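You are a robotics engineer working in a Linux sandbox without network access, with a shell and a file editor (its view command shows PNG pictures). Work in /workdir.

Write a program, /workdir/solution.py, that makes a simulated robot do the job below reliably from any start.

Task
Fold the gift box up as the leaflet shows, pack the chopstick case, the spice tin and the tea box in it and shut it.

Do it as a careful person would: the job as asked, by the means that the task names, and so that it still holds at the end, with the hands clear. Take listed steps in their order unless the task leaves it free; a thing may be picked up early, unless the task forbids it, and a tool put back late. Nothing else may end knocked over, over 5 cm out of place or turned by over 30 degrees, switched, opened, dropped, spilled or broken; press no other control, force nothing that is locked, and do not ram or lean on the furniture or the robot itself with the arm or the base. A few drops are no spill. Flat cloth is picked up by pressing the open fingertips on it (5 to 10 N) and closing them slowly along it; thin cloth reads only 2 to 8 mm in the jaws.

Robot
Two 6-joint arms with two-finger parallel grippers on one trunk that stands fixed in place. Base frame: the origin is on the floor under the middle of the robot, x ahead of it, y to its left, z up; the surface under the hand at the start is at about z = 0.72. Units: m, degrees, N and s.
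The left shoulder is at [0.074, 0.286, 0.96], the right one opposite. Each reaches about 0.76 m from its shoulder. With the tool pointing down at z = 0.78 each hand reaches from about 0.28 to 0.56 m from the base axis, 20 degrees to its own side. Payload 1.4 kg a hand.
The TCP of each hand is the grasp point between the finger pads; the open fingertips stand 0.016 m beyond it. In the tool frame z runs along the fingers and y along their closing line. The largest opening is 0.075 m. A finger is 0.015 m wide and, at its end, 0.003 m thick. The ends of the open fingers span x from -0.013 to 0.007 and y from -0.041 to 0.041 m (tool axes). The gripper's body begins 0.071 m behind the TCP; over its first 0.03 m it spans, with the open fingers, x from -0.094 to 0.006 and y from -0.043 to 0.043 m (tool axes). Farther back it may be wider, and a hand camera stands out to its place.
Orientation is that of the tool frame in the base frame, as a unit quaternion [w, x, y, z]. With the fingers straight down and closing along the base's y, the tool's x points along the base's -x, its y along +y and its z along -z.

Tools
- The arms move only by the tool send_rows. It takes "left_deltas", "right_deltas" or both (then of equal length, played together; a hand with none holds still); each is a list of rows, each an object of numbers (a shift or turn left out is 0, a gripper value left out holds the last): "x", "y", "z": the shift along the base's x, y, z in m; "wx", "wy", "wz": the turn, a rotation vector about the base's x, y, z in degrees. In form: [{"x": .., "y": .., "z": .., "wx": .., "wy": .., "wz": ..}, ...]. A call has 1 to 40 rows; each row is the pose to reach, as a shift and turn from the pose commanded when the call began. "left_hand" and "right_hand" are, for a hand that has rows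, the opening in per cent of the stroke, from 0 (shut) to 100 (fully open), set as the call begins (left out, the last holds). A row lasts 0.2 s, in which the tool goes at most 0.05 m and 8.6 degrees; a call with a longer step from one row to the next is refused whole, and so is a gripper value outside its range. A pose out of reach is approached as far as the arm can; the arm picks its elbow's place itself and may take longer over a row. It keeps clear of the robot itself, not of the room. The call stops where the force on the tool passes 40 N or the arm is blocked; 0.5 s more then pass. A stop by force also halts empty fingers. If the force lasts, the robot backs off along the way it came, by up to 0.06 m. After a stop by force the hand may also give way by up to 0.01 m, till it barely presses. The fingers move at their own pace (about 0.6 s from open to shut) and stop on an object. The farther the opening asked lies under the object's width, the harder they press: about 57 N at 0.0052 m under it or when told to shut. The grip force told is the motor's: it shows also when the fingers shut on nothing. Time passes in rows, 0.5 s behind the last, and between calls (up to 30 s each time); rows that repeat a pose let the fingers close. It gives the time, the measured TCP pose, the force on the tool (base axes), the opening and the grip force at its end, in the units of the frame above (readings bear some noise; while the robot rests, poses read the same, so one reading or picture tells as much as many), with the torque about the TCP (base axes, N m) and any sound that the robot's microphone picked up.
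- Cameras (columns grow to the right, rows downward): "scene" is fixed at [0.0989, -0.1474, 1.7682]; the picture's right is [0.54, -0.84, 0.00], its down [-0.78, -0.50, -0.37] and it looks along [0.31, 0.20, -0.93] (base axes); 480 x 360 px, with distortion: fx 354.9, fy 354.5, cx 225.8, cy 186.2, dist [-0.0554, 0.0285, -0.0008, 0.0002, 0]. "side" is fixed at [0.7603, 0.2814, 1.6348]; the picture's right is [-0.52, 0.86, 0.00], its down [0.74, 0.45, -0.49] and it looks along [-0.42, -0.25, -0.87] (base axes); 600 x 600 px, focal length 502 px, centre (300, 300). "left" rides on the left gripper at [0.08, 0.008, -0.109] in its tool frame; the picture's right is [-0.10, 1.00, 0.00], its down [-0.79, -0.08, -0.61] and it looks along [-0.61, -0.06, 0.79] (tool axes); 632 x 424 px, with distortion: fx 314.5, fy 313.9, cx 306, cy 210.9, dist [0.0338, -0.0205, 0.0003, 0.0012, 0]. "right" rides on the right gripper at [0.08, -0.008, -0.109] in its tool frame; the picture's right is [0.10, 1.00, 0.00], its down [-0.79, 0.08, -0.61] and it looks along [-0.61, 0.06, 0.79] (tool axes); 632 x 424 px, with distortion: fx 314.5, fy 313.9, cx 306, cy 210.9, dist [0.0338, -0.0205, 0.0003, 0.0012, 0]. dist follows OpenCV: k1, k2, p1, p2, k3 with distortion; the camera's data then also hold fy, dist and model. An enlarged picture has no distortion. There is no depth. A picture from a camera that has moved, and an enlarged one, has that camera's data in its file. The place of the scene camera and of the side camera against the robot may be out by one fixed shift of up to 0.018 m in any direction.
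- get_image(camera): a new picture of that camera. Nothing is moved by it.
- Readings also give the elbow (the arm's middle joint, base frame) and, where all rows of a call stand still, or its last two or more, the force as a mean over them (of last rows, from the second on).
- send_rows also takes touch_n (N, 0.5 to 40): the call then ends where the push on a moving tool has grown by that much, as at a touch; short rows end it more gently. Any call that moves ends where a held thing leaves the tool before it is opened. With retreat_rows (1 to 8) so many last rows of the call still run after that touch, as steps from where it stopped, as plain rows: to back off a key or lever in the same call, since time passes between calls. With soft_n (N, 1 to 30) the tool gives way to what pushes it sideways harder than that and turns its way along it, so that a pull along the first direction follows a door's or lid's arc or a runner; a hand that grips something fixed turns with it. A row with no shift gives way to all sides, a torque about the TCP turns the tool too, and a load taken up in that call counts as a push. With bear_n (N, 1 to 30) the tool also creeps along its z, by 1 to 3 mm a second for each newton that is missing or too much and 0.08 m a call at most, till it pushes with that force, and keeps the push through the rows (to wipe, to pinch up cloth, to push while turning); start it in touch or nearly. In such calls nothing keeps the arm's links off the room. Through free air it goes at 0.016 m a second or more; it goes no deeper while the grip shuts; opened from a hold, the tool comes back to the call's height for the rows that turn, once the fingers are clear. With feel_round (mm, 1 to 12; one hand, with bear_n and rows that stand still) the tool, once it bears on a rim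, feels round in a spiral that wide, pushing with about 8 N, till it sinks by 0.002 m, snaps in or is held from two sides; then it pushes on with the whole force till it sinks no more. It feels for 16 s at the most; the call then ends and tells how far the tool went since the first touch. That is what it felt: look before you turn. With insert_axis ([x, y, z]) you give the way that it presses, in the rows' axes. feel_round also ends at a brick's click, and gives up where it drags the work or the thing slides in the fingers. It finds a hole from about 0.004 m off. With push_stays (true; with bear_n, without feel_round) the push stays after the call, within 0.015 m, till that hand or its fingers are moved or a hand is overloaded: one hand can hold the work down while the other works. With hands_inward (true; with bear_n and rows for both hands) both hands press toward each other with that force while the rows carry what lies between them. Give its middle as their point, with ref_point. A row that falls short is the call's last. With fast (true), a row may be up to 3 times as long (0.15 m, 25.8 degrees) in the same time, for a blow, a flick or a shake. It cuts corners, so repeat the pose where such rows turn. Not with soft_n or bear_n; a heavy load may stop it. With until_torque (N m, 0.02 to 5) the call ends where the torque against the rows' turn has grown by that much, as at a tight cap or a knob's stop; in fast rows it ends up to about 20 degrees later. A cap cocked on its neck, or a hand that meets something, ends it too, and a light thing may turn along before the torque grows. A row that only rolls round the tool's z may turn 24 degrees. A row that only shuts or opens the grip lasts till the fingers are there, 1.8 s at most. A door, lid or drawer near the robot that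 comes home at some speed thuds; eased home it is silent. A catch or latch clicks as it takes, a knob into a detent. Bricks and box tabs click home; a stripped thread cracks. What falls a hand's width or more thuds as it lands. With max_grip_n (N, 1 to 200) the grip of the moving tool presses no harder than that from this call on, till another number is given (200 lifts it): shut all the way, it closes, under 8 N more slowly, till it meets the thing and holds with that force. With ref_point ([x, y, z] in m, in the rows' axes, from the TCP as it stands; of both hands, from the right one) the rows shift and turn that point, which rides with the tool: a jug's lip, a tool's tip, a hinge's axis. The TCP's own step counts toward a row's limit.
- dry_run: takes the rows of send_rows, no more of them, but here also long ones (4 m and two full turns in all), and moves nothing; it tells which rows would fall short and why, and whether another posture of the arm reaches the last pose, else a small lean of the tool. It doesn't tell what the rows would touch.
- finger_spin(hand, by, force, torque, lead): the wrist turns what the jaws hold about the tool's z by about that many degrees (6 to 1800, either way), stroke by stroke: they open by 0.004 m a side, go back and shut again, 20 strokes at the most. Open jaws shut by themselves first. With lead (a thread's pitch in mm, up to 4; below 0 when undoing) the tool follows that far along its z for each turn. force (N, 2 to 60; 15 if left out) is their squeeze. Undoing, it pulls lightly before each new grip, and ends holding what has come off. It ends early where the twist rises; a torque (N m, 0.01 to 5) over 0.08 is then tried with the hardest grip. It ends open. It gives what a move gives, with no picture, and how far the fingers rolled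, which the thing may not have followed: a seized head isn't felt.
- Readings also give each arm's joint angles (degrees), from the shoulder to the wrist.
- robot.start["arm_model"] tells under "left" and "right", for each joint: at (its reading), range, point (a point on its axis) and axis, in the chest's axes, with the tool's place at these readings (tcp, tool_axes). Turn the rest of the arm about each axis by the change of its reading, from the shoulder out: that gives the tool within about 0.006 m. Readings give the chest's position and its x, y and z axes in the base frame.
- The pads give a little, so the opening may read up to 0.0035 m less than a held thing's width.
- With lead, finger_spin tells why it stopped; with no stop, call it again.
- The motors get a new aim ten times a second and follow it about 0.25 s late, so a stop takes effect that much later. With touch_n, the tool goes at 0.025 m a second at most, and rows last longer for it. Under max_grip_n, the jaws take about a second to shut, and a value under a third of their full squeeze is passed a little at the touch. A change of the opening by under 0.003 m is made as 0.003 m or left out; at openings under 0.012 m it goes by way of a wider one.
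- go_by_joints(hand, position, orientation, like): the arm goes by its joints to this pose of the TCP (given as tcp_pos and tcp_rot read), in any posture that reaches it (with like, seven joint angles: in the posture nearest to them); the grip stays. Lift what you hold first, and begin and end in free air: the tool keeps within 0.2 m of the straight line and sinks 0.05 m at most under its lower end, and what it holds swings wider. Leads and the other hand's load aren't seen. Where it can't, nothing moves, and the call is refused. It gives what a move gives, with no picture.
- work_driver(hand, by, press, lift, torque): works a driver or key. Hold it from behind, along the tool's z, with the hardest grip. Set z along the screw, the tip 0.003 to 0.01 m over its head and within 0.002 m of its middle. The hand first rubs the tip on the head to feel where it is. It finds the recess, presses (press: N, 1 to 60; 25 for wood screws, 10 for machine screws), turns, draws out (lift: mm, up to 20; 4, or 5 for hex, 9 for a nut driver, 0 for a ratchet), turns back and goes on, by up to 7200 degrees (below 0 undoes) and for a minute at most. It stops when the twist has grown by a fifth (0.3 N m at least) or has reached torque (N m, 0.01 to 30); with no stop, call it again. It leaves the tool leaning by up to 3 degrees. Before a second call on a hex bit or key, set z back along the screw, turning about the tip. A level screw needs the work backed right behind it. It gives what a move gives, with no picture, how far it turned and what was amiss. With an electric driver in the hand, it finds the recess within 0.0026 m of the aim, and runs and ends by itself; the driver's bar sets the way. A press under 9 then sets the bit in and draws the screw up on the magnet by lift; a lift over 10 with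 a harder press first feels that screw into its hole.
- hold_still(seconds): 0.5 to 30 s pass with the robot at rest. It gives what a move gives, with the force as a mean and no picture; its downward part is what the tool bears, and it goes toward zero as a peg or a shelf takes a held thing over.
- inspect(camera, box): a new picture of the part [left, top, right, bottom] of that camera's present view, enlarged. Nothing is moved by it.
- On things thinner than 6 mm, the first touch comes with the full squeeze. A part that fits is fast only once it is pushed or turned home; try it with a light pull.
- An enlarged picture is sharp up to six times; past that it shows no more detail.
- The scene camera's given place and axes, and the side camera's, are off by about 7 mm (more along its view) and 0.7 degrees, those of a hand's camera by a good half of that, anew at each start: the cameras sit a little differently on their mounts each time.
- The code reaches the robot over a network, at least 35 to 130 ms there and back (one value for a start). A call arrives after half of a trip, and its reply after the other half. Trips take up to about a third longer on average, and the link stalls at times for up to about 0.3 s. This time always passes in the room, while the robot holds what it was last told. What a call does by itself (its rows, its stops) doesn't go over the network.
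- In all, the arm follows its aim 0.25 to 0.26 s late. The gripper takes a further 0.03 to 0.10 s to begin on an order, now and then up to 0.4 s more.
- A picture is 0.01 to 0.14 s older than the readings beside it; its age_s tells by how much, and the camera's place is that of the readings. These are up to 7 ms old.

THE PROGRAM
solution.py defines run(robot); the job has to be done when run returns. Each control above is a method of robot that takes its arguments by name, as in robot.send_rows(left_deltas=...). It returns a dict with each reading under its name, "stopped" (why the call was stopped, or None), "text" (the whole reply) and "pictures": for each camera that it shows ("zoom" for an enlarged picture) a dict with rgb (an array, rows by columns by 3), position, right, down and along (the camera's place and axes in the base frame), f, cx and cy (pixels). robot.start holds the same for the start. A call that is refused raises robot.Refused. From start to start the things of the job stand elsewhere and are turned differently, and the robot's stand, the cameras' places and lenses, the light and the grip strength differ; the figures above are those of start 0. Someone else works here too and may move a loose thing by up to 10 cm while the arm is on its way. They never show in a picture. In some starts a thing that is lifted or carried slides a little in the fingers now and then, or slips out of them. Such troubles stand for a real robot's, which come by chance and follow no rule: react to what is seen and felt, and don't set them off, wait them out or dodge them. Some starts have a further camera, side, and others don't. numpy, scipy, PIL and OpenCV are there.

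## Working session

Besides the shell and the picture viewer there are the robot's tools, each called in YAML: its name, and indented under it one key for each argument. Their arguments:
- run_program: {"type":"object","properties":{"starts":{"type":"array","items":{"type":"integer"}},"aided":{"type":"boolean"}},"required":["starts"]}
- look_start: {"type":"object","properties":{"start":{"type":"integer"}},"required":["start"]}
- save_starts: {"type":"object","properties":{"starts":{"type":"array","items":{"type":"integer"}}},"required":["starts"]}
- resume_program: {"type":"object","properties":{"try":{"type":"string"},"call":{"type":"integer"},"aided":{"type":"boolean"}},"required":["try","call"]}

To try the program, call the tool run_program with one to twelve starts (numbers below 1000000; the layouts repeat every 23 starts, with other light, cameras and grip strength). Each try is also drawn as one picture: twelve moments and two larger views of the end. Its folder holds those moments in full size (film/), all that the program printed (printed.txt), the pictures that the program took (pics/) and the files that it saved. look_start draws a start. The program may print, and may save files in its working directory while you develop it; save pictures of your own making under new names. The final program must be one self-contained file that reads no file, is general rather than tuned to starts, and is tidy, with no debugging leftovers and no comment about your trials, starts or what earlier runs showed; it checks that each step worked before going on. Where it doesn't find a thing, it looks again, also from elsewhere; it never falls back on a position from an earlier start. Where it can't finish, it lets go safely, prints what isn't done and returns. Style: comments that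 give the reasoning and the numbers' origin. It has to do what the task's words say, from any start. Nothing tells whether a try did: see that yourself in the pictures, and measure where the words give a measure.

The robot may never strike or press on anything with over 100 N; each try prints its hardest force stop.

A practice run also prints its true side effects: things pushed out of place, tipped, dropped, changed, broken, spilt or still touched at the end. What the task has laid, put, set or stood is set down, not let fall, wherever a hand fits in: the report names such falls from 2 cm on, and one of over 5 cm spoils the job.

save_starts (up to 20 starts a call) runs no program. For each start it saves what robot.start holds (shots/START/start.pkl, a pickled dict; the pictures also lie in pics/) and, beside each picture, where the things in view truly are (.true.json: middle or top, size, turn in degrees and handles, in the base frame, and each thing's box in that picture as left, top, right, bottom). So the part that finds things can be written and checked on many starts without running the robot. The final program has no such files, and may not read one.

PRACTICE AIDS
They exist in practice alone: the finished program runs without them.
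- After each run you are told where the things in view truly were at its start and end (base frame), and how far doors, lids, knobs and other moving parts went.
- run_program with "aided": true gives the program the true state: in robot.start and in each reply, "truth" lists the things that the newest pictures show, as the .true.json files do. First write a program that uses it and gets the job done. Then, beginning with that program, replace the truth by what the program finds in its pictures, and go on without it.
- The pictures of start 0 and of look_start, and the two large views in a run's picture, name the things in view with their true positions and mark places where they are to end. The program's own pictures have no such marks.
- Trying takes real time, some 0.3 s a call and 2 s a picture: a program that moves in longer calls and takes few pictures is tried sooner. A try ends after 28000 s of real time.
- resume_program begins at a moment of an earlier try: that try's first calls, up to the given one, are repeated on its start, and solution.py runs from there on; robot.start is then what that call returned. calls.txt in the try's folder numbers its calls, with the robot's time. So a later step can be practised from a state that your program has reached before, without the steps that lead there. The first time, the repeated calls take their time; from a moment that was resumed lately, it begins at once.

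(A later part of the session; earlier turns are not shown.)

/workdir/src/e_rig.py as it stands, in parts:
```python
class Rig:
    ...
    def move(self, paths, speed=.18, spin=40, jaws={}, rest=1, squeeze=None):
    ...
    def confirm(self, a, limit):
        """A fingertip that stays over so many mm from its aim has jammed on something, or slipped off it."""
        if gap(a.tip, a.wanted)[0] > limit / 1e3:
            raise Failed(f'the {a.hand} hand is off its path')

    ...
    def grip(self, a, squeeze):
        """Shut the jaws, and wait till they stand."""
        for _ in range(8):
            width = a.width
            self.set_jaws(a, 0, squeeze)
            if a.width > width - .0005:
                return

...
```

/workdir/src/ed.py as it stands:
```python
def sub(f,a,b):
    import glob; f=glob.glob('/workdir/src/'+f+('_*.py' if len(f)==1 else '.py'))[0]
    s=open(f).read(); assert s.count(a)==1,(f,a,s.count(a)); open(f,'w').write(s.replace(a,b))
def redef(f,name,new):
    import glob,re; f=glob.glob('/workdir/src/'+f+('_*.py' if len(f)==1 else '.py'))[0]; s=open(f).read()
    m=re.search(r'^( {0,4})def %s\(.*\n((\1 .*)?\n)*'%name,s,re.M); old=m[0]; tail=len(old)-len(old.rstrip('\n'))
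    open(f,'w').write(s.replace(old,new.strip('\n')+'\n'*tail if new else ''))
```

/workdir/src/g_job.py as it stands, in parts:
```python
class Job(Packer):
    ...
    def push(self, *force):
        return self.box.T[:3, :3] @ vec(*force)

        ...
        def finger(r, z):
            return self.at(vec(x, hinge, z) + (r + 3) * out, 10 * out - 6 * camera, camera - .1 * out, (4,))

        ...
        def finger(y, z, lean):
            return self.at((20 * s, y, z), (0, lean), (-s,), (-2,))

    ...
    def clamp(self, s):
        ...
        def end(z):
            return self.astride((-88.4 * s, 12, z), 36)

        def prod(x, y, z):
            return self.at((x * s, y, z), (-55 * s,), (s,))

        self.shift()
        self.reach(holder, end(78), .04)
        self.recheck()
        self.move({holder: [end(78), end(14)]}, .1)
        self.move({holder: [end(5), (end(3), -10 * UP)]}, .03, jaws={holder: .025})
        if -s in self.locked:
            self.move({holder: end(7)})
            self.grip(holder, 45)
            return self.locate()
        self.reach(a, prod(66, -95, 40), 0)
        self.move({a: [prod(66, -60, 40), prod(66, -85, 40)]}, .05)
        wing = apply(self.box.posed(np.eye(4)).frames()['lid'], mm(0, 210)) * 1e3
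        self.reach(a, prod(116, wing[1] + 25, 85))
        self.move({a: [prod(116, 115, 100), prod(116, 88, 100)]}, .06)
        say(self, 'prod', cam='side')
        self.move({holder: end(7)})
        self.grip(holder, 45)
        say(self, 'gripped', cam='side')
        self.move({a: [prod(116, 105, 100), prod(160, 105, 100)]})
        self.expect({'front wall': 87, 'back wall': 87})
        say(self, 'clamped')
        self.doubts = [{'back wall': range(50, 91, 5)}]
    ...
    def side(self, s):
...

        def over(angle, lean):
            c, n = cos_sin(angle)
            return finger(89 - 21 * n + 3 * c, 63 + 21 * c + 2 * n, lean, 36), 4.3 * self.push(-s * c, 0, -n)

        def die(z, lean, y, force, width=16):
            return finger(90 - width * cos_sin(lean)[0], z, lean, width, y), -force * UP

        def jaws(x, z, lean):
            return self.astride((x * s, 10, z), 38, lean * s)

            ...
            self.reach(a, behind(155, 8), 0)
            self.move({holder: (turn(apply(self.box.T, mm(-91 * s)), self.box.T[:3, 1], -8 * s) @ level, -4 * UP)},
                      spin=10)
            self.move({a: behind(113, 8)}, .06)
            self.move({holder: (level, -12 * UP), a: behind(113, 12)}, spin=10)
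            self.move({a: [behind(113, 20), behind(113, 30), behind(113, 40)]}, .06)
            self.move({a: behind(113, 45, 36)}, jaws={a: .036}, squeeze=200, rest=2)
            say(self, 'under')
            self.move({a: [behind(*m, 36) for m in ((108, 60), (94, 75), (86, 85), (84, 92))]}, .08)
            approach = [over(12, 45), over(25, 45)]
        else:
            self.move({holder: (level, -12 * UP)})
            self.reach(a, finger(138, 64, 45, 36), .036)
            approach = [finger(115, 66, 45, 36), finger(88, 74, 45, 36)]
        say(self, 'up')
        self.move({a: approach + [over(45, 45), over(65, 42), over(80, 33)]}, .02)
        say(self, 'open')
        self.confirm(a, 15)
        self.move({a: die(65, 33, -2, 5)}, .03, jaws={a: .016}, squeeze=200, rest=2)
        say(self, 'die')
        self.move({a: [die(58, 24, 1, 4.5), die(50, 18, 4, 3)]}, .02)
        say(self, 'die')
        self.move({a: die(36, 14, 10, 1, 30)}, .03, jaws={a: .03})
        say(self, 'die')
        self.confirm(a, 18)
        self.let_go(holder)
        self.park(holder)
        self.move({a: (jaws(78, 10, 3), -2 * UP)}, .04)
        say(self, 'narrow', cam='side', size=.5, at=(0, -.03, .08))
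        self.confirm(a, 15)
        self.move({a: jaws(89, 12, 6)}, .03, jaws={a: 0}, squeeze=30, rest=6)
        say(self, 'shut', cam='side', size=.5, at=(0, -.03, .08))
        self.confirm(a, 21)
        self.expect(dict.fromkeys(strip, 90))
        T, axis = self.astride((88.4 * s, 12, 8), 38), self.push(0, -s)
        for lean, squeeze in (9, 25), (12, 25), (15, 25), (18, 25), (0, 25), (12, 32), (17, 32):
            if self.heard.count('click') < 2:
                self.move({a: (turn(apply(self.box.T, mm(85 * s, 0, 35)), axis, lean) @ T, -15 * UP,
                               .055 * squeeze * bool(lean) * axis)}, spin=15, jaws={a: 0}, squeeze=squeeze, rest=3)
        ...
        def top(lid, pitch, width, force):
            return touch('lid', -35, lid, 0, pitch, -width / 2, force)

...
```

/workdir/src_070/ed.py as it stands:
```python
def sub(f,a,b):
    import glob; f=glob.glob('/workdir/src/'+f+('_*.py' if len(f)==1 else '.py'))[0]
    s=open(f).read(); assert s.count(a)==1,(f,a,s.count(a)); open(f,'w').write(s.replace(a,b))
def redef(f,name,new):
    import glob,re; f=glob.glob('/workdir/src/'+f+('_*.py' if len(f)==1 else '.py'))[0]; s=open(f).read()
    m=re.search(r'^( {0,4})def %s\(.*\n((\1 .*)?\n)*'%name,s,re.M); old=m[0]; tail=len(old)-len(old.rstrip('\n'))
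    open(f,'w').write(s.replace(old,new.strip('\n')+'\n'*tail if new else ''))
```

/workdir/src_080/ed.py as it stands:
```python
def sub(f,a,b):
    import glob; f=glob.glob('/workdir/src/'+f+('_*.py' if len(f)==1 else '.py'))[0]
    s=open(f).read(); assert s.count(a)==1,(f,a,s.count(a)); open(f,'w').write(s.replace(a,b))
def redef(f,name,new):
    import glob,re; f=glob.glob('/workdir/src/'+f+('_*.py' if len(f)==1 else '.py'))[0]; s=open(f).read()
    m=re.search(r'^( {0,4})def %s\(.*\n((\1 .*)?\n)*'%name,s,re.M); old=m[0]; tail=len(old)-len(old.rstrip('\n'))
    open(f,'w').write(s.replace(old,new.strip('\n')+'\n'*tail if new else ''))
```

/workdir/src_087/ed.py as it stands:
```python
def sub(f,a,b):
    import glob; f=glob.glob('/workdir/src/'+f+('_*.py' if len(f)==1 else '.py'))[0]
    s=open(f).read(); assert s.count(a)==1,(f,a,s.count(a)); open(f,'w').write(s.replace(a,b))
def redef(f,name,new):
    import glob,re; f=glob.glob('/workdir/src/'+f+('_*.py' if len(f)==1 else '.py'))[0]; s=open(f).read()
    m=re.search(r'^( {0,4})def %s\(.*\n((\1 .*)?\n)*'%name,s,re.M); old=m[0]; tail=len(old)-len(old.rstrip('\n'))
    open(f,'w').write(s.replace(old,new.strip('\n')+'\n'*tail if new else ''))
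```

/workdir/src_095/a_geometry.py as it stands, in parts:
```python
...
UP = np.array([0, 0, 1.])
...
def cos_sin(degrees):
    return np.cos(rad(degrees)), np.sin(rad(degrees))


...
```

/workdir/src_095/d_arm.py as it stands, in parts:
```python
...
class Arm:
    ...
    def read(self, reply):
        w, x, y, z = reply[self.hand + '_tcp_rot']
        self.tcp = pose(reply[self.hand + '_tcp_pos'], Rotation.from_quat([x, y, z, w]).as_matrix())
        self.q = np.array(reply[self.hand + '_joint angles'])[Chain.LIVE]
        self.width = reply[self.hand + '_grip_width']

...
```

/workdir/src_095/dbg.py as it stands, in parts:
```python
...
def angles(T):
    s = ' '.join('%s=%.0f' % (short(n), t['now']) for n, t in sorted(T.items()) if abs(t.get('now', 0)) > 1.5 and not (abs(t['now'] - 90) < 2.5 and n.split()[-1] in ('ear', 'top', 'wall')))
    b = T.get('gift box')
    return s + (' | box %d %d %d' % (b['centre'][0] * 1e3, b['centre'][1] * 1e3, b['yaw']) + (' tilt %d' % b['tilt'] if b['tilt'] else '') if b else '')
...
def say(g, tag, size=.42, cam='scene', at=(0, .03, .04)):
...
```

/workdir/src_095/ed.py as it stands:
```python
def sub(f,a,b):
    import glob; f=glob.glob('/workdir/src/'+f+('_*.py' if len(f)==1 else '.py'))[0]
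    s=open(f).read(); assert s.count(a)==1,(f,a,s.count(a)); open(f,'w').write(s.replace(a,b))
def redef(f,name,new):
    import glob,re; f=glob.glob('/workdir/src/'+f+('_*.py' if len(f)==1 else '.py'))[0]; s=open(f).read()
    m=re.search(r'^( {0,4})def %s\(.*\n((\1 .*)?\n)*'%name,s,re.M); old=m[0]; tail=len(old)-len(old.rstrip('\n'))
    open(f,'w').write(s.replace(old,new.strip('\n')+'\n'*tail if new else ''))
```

```bash
cd /workdir && src/sl
```

```text
#286 up L [-90 11 3] e[-1 -1 -3] w1 R [107 -2 72] e[3 2 0] w36 | riw=6 row=87 rwt=7 | box 418 -3 -91
#288 open L [-91 11 3] e[-1 -2 -4] w1 R [82 -4 58] e[-2 -1 -1] w36 | riw=65 rlw=-3 rwt=25 | box 418 -3 -91
#290 die L [-91 11 3] e[-1 -1 -4] w1 R [86 -3 56] e[3 -1 -5] w14 | rfe=92 riw=111 rwt=20 | box 418 -3 -91
#292 die L [-90 12 3] e[0 -1 -3] w1 R [84 1 45] e[2 -3 -3] w14 | rbe=94 riw=131 rwt=25 | box 418 -3 -91
#294 die L [-90 12 3] e[0 -1 -3] w1 R [77 5 29] e[2 -5 -3] w30 | fw=87 riw=127 rwt=18 | box 418 -3 -91
#300 narrow R [78 5 6] e[0 -5 -4] w30 | fw=87 lbe=87 riw=136 rwt=19 | box 420 -5 -90
#302 shut R [87 10 16] e[-2 1 4] w6 | fw=87 lbe=86 riw=126 rwt=53 | box 424 -3 -89 tilt 3
#304 pry R [90 7 2] e[-3 -5 -7] w10 | fw=87 lbe=86 riw=122 rwt=58 | box 424 -2 -89
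#306 pry R [91 8 2] e[-3 -4 -7] w12 | fw=87 lbe=86 riw=122 rwt=58 | box 425 -2 -89
#308 pry R [90 10 2] e[-5 -2 -7] w14 | fw=87 lbe=86 riw=122 rwt=58 | box 427 0 -89
#310 pry R [90 11 3] e[-7 -1 -7] w17 | fw=87 lbe=86 riw=122 rwt=58 | box 428 1 -89
#312 pry R [85 9 3] e[-3 -3 -5] w6 | fw=87 lbe=86 riw=125 rwt=55 | box 424 0 -89 tilt 4
#314 pry R [83 12 2] e[-11 0 -8] w10 | fw=87 lbe=86 riw=116 rwt=64 | box 428 6 -88
#316 pry R [84 12 2] e[-13 1 -8] w16 | fw=87 lbe=86 riw=121 rwt=59 | box 429 7 -89
[('run', 1599), ('<module>', 1), ('side', 1402)] Failed('the tabs have not clicked')
```

```bash
cd /workdir/src
python3 - <<'E'
from ed import *
sub('dbg',"not (abs(t['now'] - 90) < 2.5 and","not (n != 'back wall' and abs(t['now'] - 90) < 2.5 and")
sub('g',"""        self.move({holder: end(7)})
        self.grip(holder, 45)
        say(self, 'gripped', cam='side')""","""        self.move({holder: (end(4), -2 * UP)})
        self.grip(holder, 45)
        say(self, 'gripped', cam='side')""")
sub('g',"prod(116, 88, 100)","prod(116, 90, 100)")
E
sed -i 's/(up|open/(prod|gripped|under|up|open/' sl; SHOW=side,clamp ONCE=1 ./mk 096_start32/ears/sides
```

```text
(no output)
```

resume_program:
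  try: "096_start32"
  call: 264
  aided: true

```text
start 32: the program ran to its end; ended at 756 s after 114 calls; force stops 0; side effects: none; picture: runs/103_start32/film.png
truly, at the start (base frame, m): gift box middle [0.379, 0.047, 0.721], turned -126.0 degrees; chopstick case middle [0.343, 0.406, 0.728], turned 27.0 degrees; gift box inside top [0.382, 0.045, 0.722], turned -126.0 degrees; spice tin middle [0.344, -0.327, 0.729], turned -81.0 degrees; tea box middle [0.45, -0.306, 0.729], turned 99.0 degrees; gift box left front ear middle [0.377, 0.189, 0.721], turned to -0.0 degrees (shut 90.0, open 0.0); gift box front wall middle [0.309, 0.098, 0.721], turned to 0.0 degrees (shut 90.0, open 0.0); gift box left outer wall middle [0.451, 0.146, 0.721], turned to -0.0 degrees (shut 90.0, open 0.0); gift box left wall top middle [0.471, 0.172, 0.721], turned to 0.0 degrees (shut 90.0, open 0.0); gift box right back ear middle [0.381, -0.095, 0.721], turned to 0.0 degrees (shut 90.0, open 0.0); gift box right inner wall middle [0.268, -0.105, 0.721], turned to 0.0 degrees (shut 90.0, open 0.0); gift box left inner wall middle [0.49, 0.199, 0.721], turned to 0.0 degrees (shut 90.0, open 0.0); gift box right lid wing middle [0.457, -0.141, 0.721], turned to 0.0 degrees (shut 90.0, open 0.0); gift box right wall top middle [0.287, -0.078, 0.721], turned to 0.0 degrees (shut 90.0, open 0.0); gift box right outer wall middle [0.307, -0.052, 0.721], turned to -0.0 degrees (shut 90.0, open 0.0); gift box left back ear middle [0.515, 0.088, 0.721], turned to 0.0 degrees (shut 90.0, open 0.0)
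truly, at the end (base frame, m): gift box middle [0.413, -0.003, 0.721], turned -90.0 degrees; chopstick case middle [0.343, 0.406, 0.728], turned 27.0 degrees; gift box inside top [0.417, -0.003, 0.722], turned -90.0 degrees; spice tin middle [0.361, -0.373, 0.729], turned 0.0 degrees; tea box middle [0.484, -0.374, 0.729], turned 179.0 degrees
truly, parts that move: gift box left front ear turns from 90 (shut) to 0 (open) degrees: -0 at the start, -0 to 90.1 on the way, 89.5 at the end; gift box front wall turns from 90 (shut) to 0 (open) degrees: 0 at the start, 0 to 89.1 on the way, 89.1 at the end; gift box left outer wall turns from 90 (shut) to 0 (open) degrees: -0 at the start, -0 to 90.4 on the way, 89.6 at the end; gift box left wall top turns from 90 (shut) to 0 (open) degrees: 0 at the start, 0 to 101.7 on the way, 87 at the end; gift box right back ear turns from 90 (shut) to 0 (open) degrees: 0 at the start, 0 to 90.1 on the way, 89.5 at the end; gift box right inner wall turns from 90 (shut) to 0 (open) degrees: 0 at the start, 0 to 104.4 on the way, 92.7 at the end; gift box left inner wall turns from 90 (shut) to 0 (open) degrees: 0 at the start, 0 to 108.9 on the way, 93.4 at the end; gift box right lid wing turns from 90 (shut) to 0 (open) degrees: 0 at the start, 0 to 1.4 on the way, 1.3 at the end
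```

```bash
cd /workdir && src/sl
```

```text
#273 prod L [-89 9 1] e[-1 -3 -2] w26 R [116 90 100] e[0 0 0] | bw=88 lbe=87 lfe=78 | box 419 -3 -91
#277 gripped L [-90 9 3] e[-1 -3 0] w1 R [116 90 100] e[0 1 0] | bw=88 | box 419 -3 -91
#287 under L [-88 9 1] e[0 -4 -3] w1 R [190 -2 63] e[4 1 -2] w36 | bw=88 riw=7 row=38 rwt=7 | box 419 -3 -90
#289 up L [-88 9 1] e[0 -4 -3] w1 R [106 -2 69] e[2 1 -2] w36 | riw=3 rwt=4 | box 419 -3 -90
#291 open L [-88 9 1] e[0 -4 -3] w1 R [85 -8 53] e[1 -4 -6] w36 | riw=11 rwt=84 | box 419 -3 -90
#293 die L [-89 9 1] e[0 -4 -3] w1 R [88 -7 51] e[5 -5 -9] w17 | riw=34 rwt=100 | box 419 -3 -90
#295 die L [-89 9 1] e[0 -4 -3] w1 R [85 -4 41] e[3 -8 -7] w14 | riw=58 rwt=102 | box 419 -3 -90
#297 die L [-89 9 1] e[0 -4 -3] w1 R [78 5 27] e[3 -5 -5] w30 | riw=47 rwt=100 | box 419 -3 -90
#303 narrow R [77 6 5] e[-1 -4 -5] w30 | bw=87 lbe=87 riw=59 rwt=101 | box 422 -2 -89
#305 shut R [86 13 17] e[-3 3 5] w6 | bw=83 lbe=86 riw=104 rwt=76 | box 429 -1 -89 tilt 4
#307 pry R [90 10 1] e[-3 -2 -8] w10 | bw=83 lbe=86 riw=98 rwt=83 | box 430 -1 -89
#309 pry R [90 11 2] e[-4 -1 -8] w12 | bw=83 lbe=86 riw=96 rwt=84 | box 430 0 -89
#311 pry R [89 12 2] e[-6 0 -7] w15 | bw=84 lbe=86 riw=96 rwt=85 | box 431 2 -89
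#313 pry R [89 13 3] e[-8 1 -8] w17 | bw=84 lbe=86 riw=96 rwt=85 | box 432 3 -89
#315 pry R [85 9 1] e[-4 -3 -6] w6 | bw=84 lbe=86 riw=96 rwt=84 | box 430 2 -90 tilt 2
!316 heard: click, click
#317 pry R [85 14 1] e[-9 2 -8] w10 | bw=84 lbe=86 riw=93 rwt=87 | box 433 5 -89
#340 under L [-188 -3 63] e[-2 0 -1] w36 R [90 4 4] e[3 -3 -3] w6 | bw=87 liw=8 low=37 lwt=8 riw=93 | box 412 -7 -91
#342 up L [-106 -2 71] e[-1 1 0] w36 R [90 4 3] e[3 -4 -4] w6 | liw=4 lwt=4 riw=93 | box 412 -7 -91
#344 open L [-84 -4 58] e[0 -1 -1] w36 R [90 4 3] e[3 -4 -4] w6 | liw=12 lwt=74 riw=93 | box 412 -7 -91
!345 stopped in row 3 (left hand): the held thing left the tool; the commanded pose is now the measured one
#346 die L [-86 -5 56] e[-3 -3 -5] w14 R [90 6 6] e[3 -1 -1] w6 | liw=14 lwt=102 riw=93 | box 412 -7 -91
#348 die L [-85 0 42] e[-2 -4 -5] w16 R [90 7 6] e[3 0 -1] w6 | liw=68 riw=93 | box 413 -8 -91
#350 die L [-75 6 29] e[0 -4 -3] w30 R [90 7 6] e[3 0 -1] w6 | liw=59 lwt=86 riw=93 | box 413 -8 -91
#356 narrow L [-78 3 5] e[0 -7 -5] w30 | bw=87 liw=65 lwt=95 riw=93 | box 413 -5 -92
#358 shut L [-84 13 17] e[5 3 5] w6 | bw=87 liw=109 lwt=71 riw=93 | box 423 -8 -92 tilt 4
#360 pry L [-89 10 1] e[3 -2 -8] w10 | bw=87 liw=100 lwt=81 riw=93 | box 423 -8 -92
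#362 pry L [-88 12 2] e[6 0 -8] w12 | bw=87 liw=94 lwt=86 riw=93 | box 425 -9 -92
#364 pry L [-89 12 2] e[7 0 -8] w14 | bw=87 liw=94 lwt=86 riw=93 | box 425 -10 -92
#366 pry L [-88 14 2] e[9 2 -8] w17 | bw=87 liw=94 lwt=86 riw=93 | box 427 -12 -92
#368 pry L [-85 9 1] e[4 -3 -7] w6 | bw=87 liw=97 lwt=84 riw=93 | box 423 -10 -90 tilt 2
!369 heard: click, click
#370 pry L [-84 13 2] e[10 1 -7] w10 | bw=87 liw=93 riw=93 | box 426 -12 -92
```

```bash
cd /workdir/src
python3 - <<'E'
from ed import *
s=open('g_job.py').read(); i=s.index("        self.move({a: approach + "); j=s.index("        self.confirm(a, 18)")
s=s[:i]+'''        self.move({a: approach + [over(45, 45), over(65, 42), over(80, 33)]}, .03)
        say(self, 'open')
        self.confirm(a, 15)
        self.move({a: [over(98, 22), over(115, 14)]}, .03, rest=0)
        self.move({a: (finger(61, 38, 14, 30, 10), -UP)}, .03, jaws={a: .03}, squeeze=200)
        say(self, 'in')
'''+s[j:]
i=s.index("        def over(angle, lean):"); j=s.index("        def jaws(x, z, lean)")
s=s[:i]+'''        def over(angle, lean):
            (c, n), r = cos_sin(angle), np.interp(angle, (60, 120), (24, 31))
            return finger(89 - r * n + 3 * c, 63 + r * c + 2 * n, lean, 36), 85 / r * self.push(-s * max(c, 0), 0, -n)

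'''+s[j:]
open('g_job.py','w').write(s)
sub('g',"(86, 85), (84, 92)","(87, 85), (86, 92)")
sub('g',"approach = [over(12, 45), over(25, 45)]","approach = [over(25, 45)]")
sub('g',"self.move({a: (jaws(78, 10, 3), -2 * UP)}, .04)","self.move({a: (jaws(78, 14, 3), -.5 * UP)}, .04)")
sub('g',"jaws(89, 12, 6)","jaws(89, 14, 6)")
E
./mk; ./f 4
```

```text
CHECKPOINT shut 405 t=0 23:30:21 cpu 59 /tmp/f4
```

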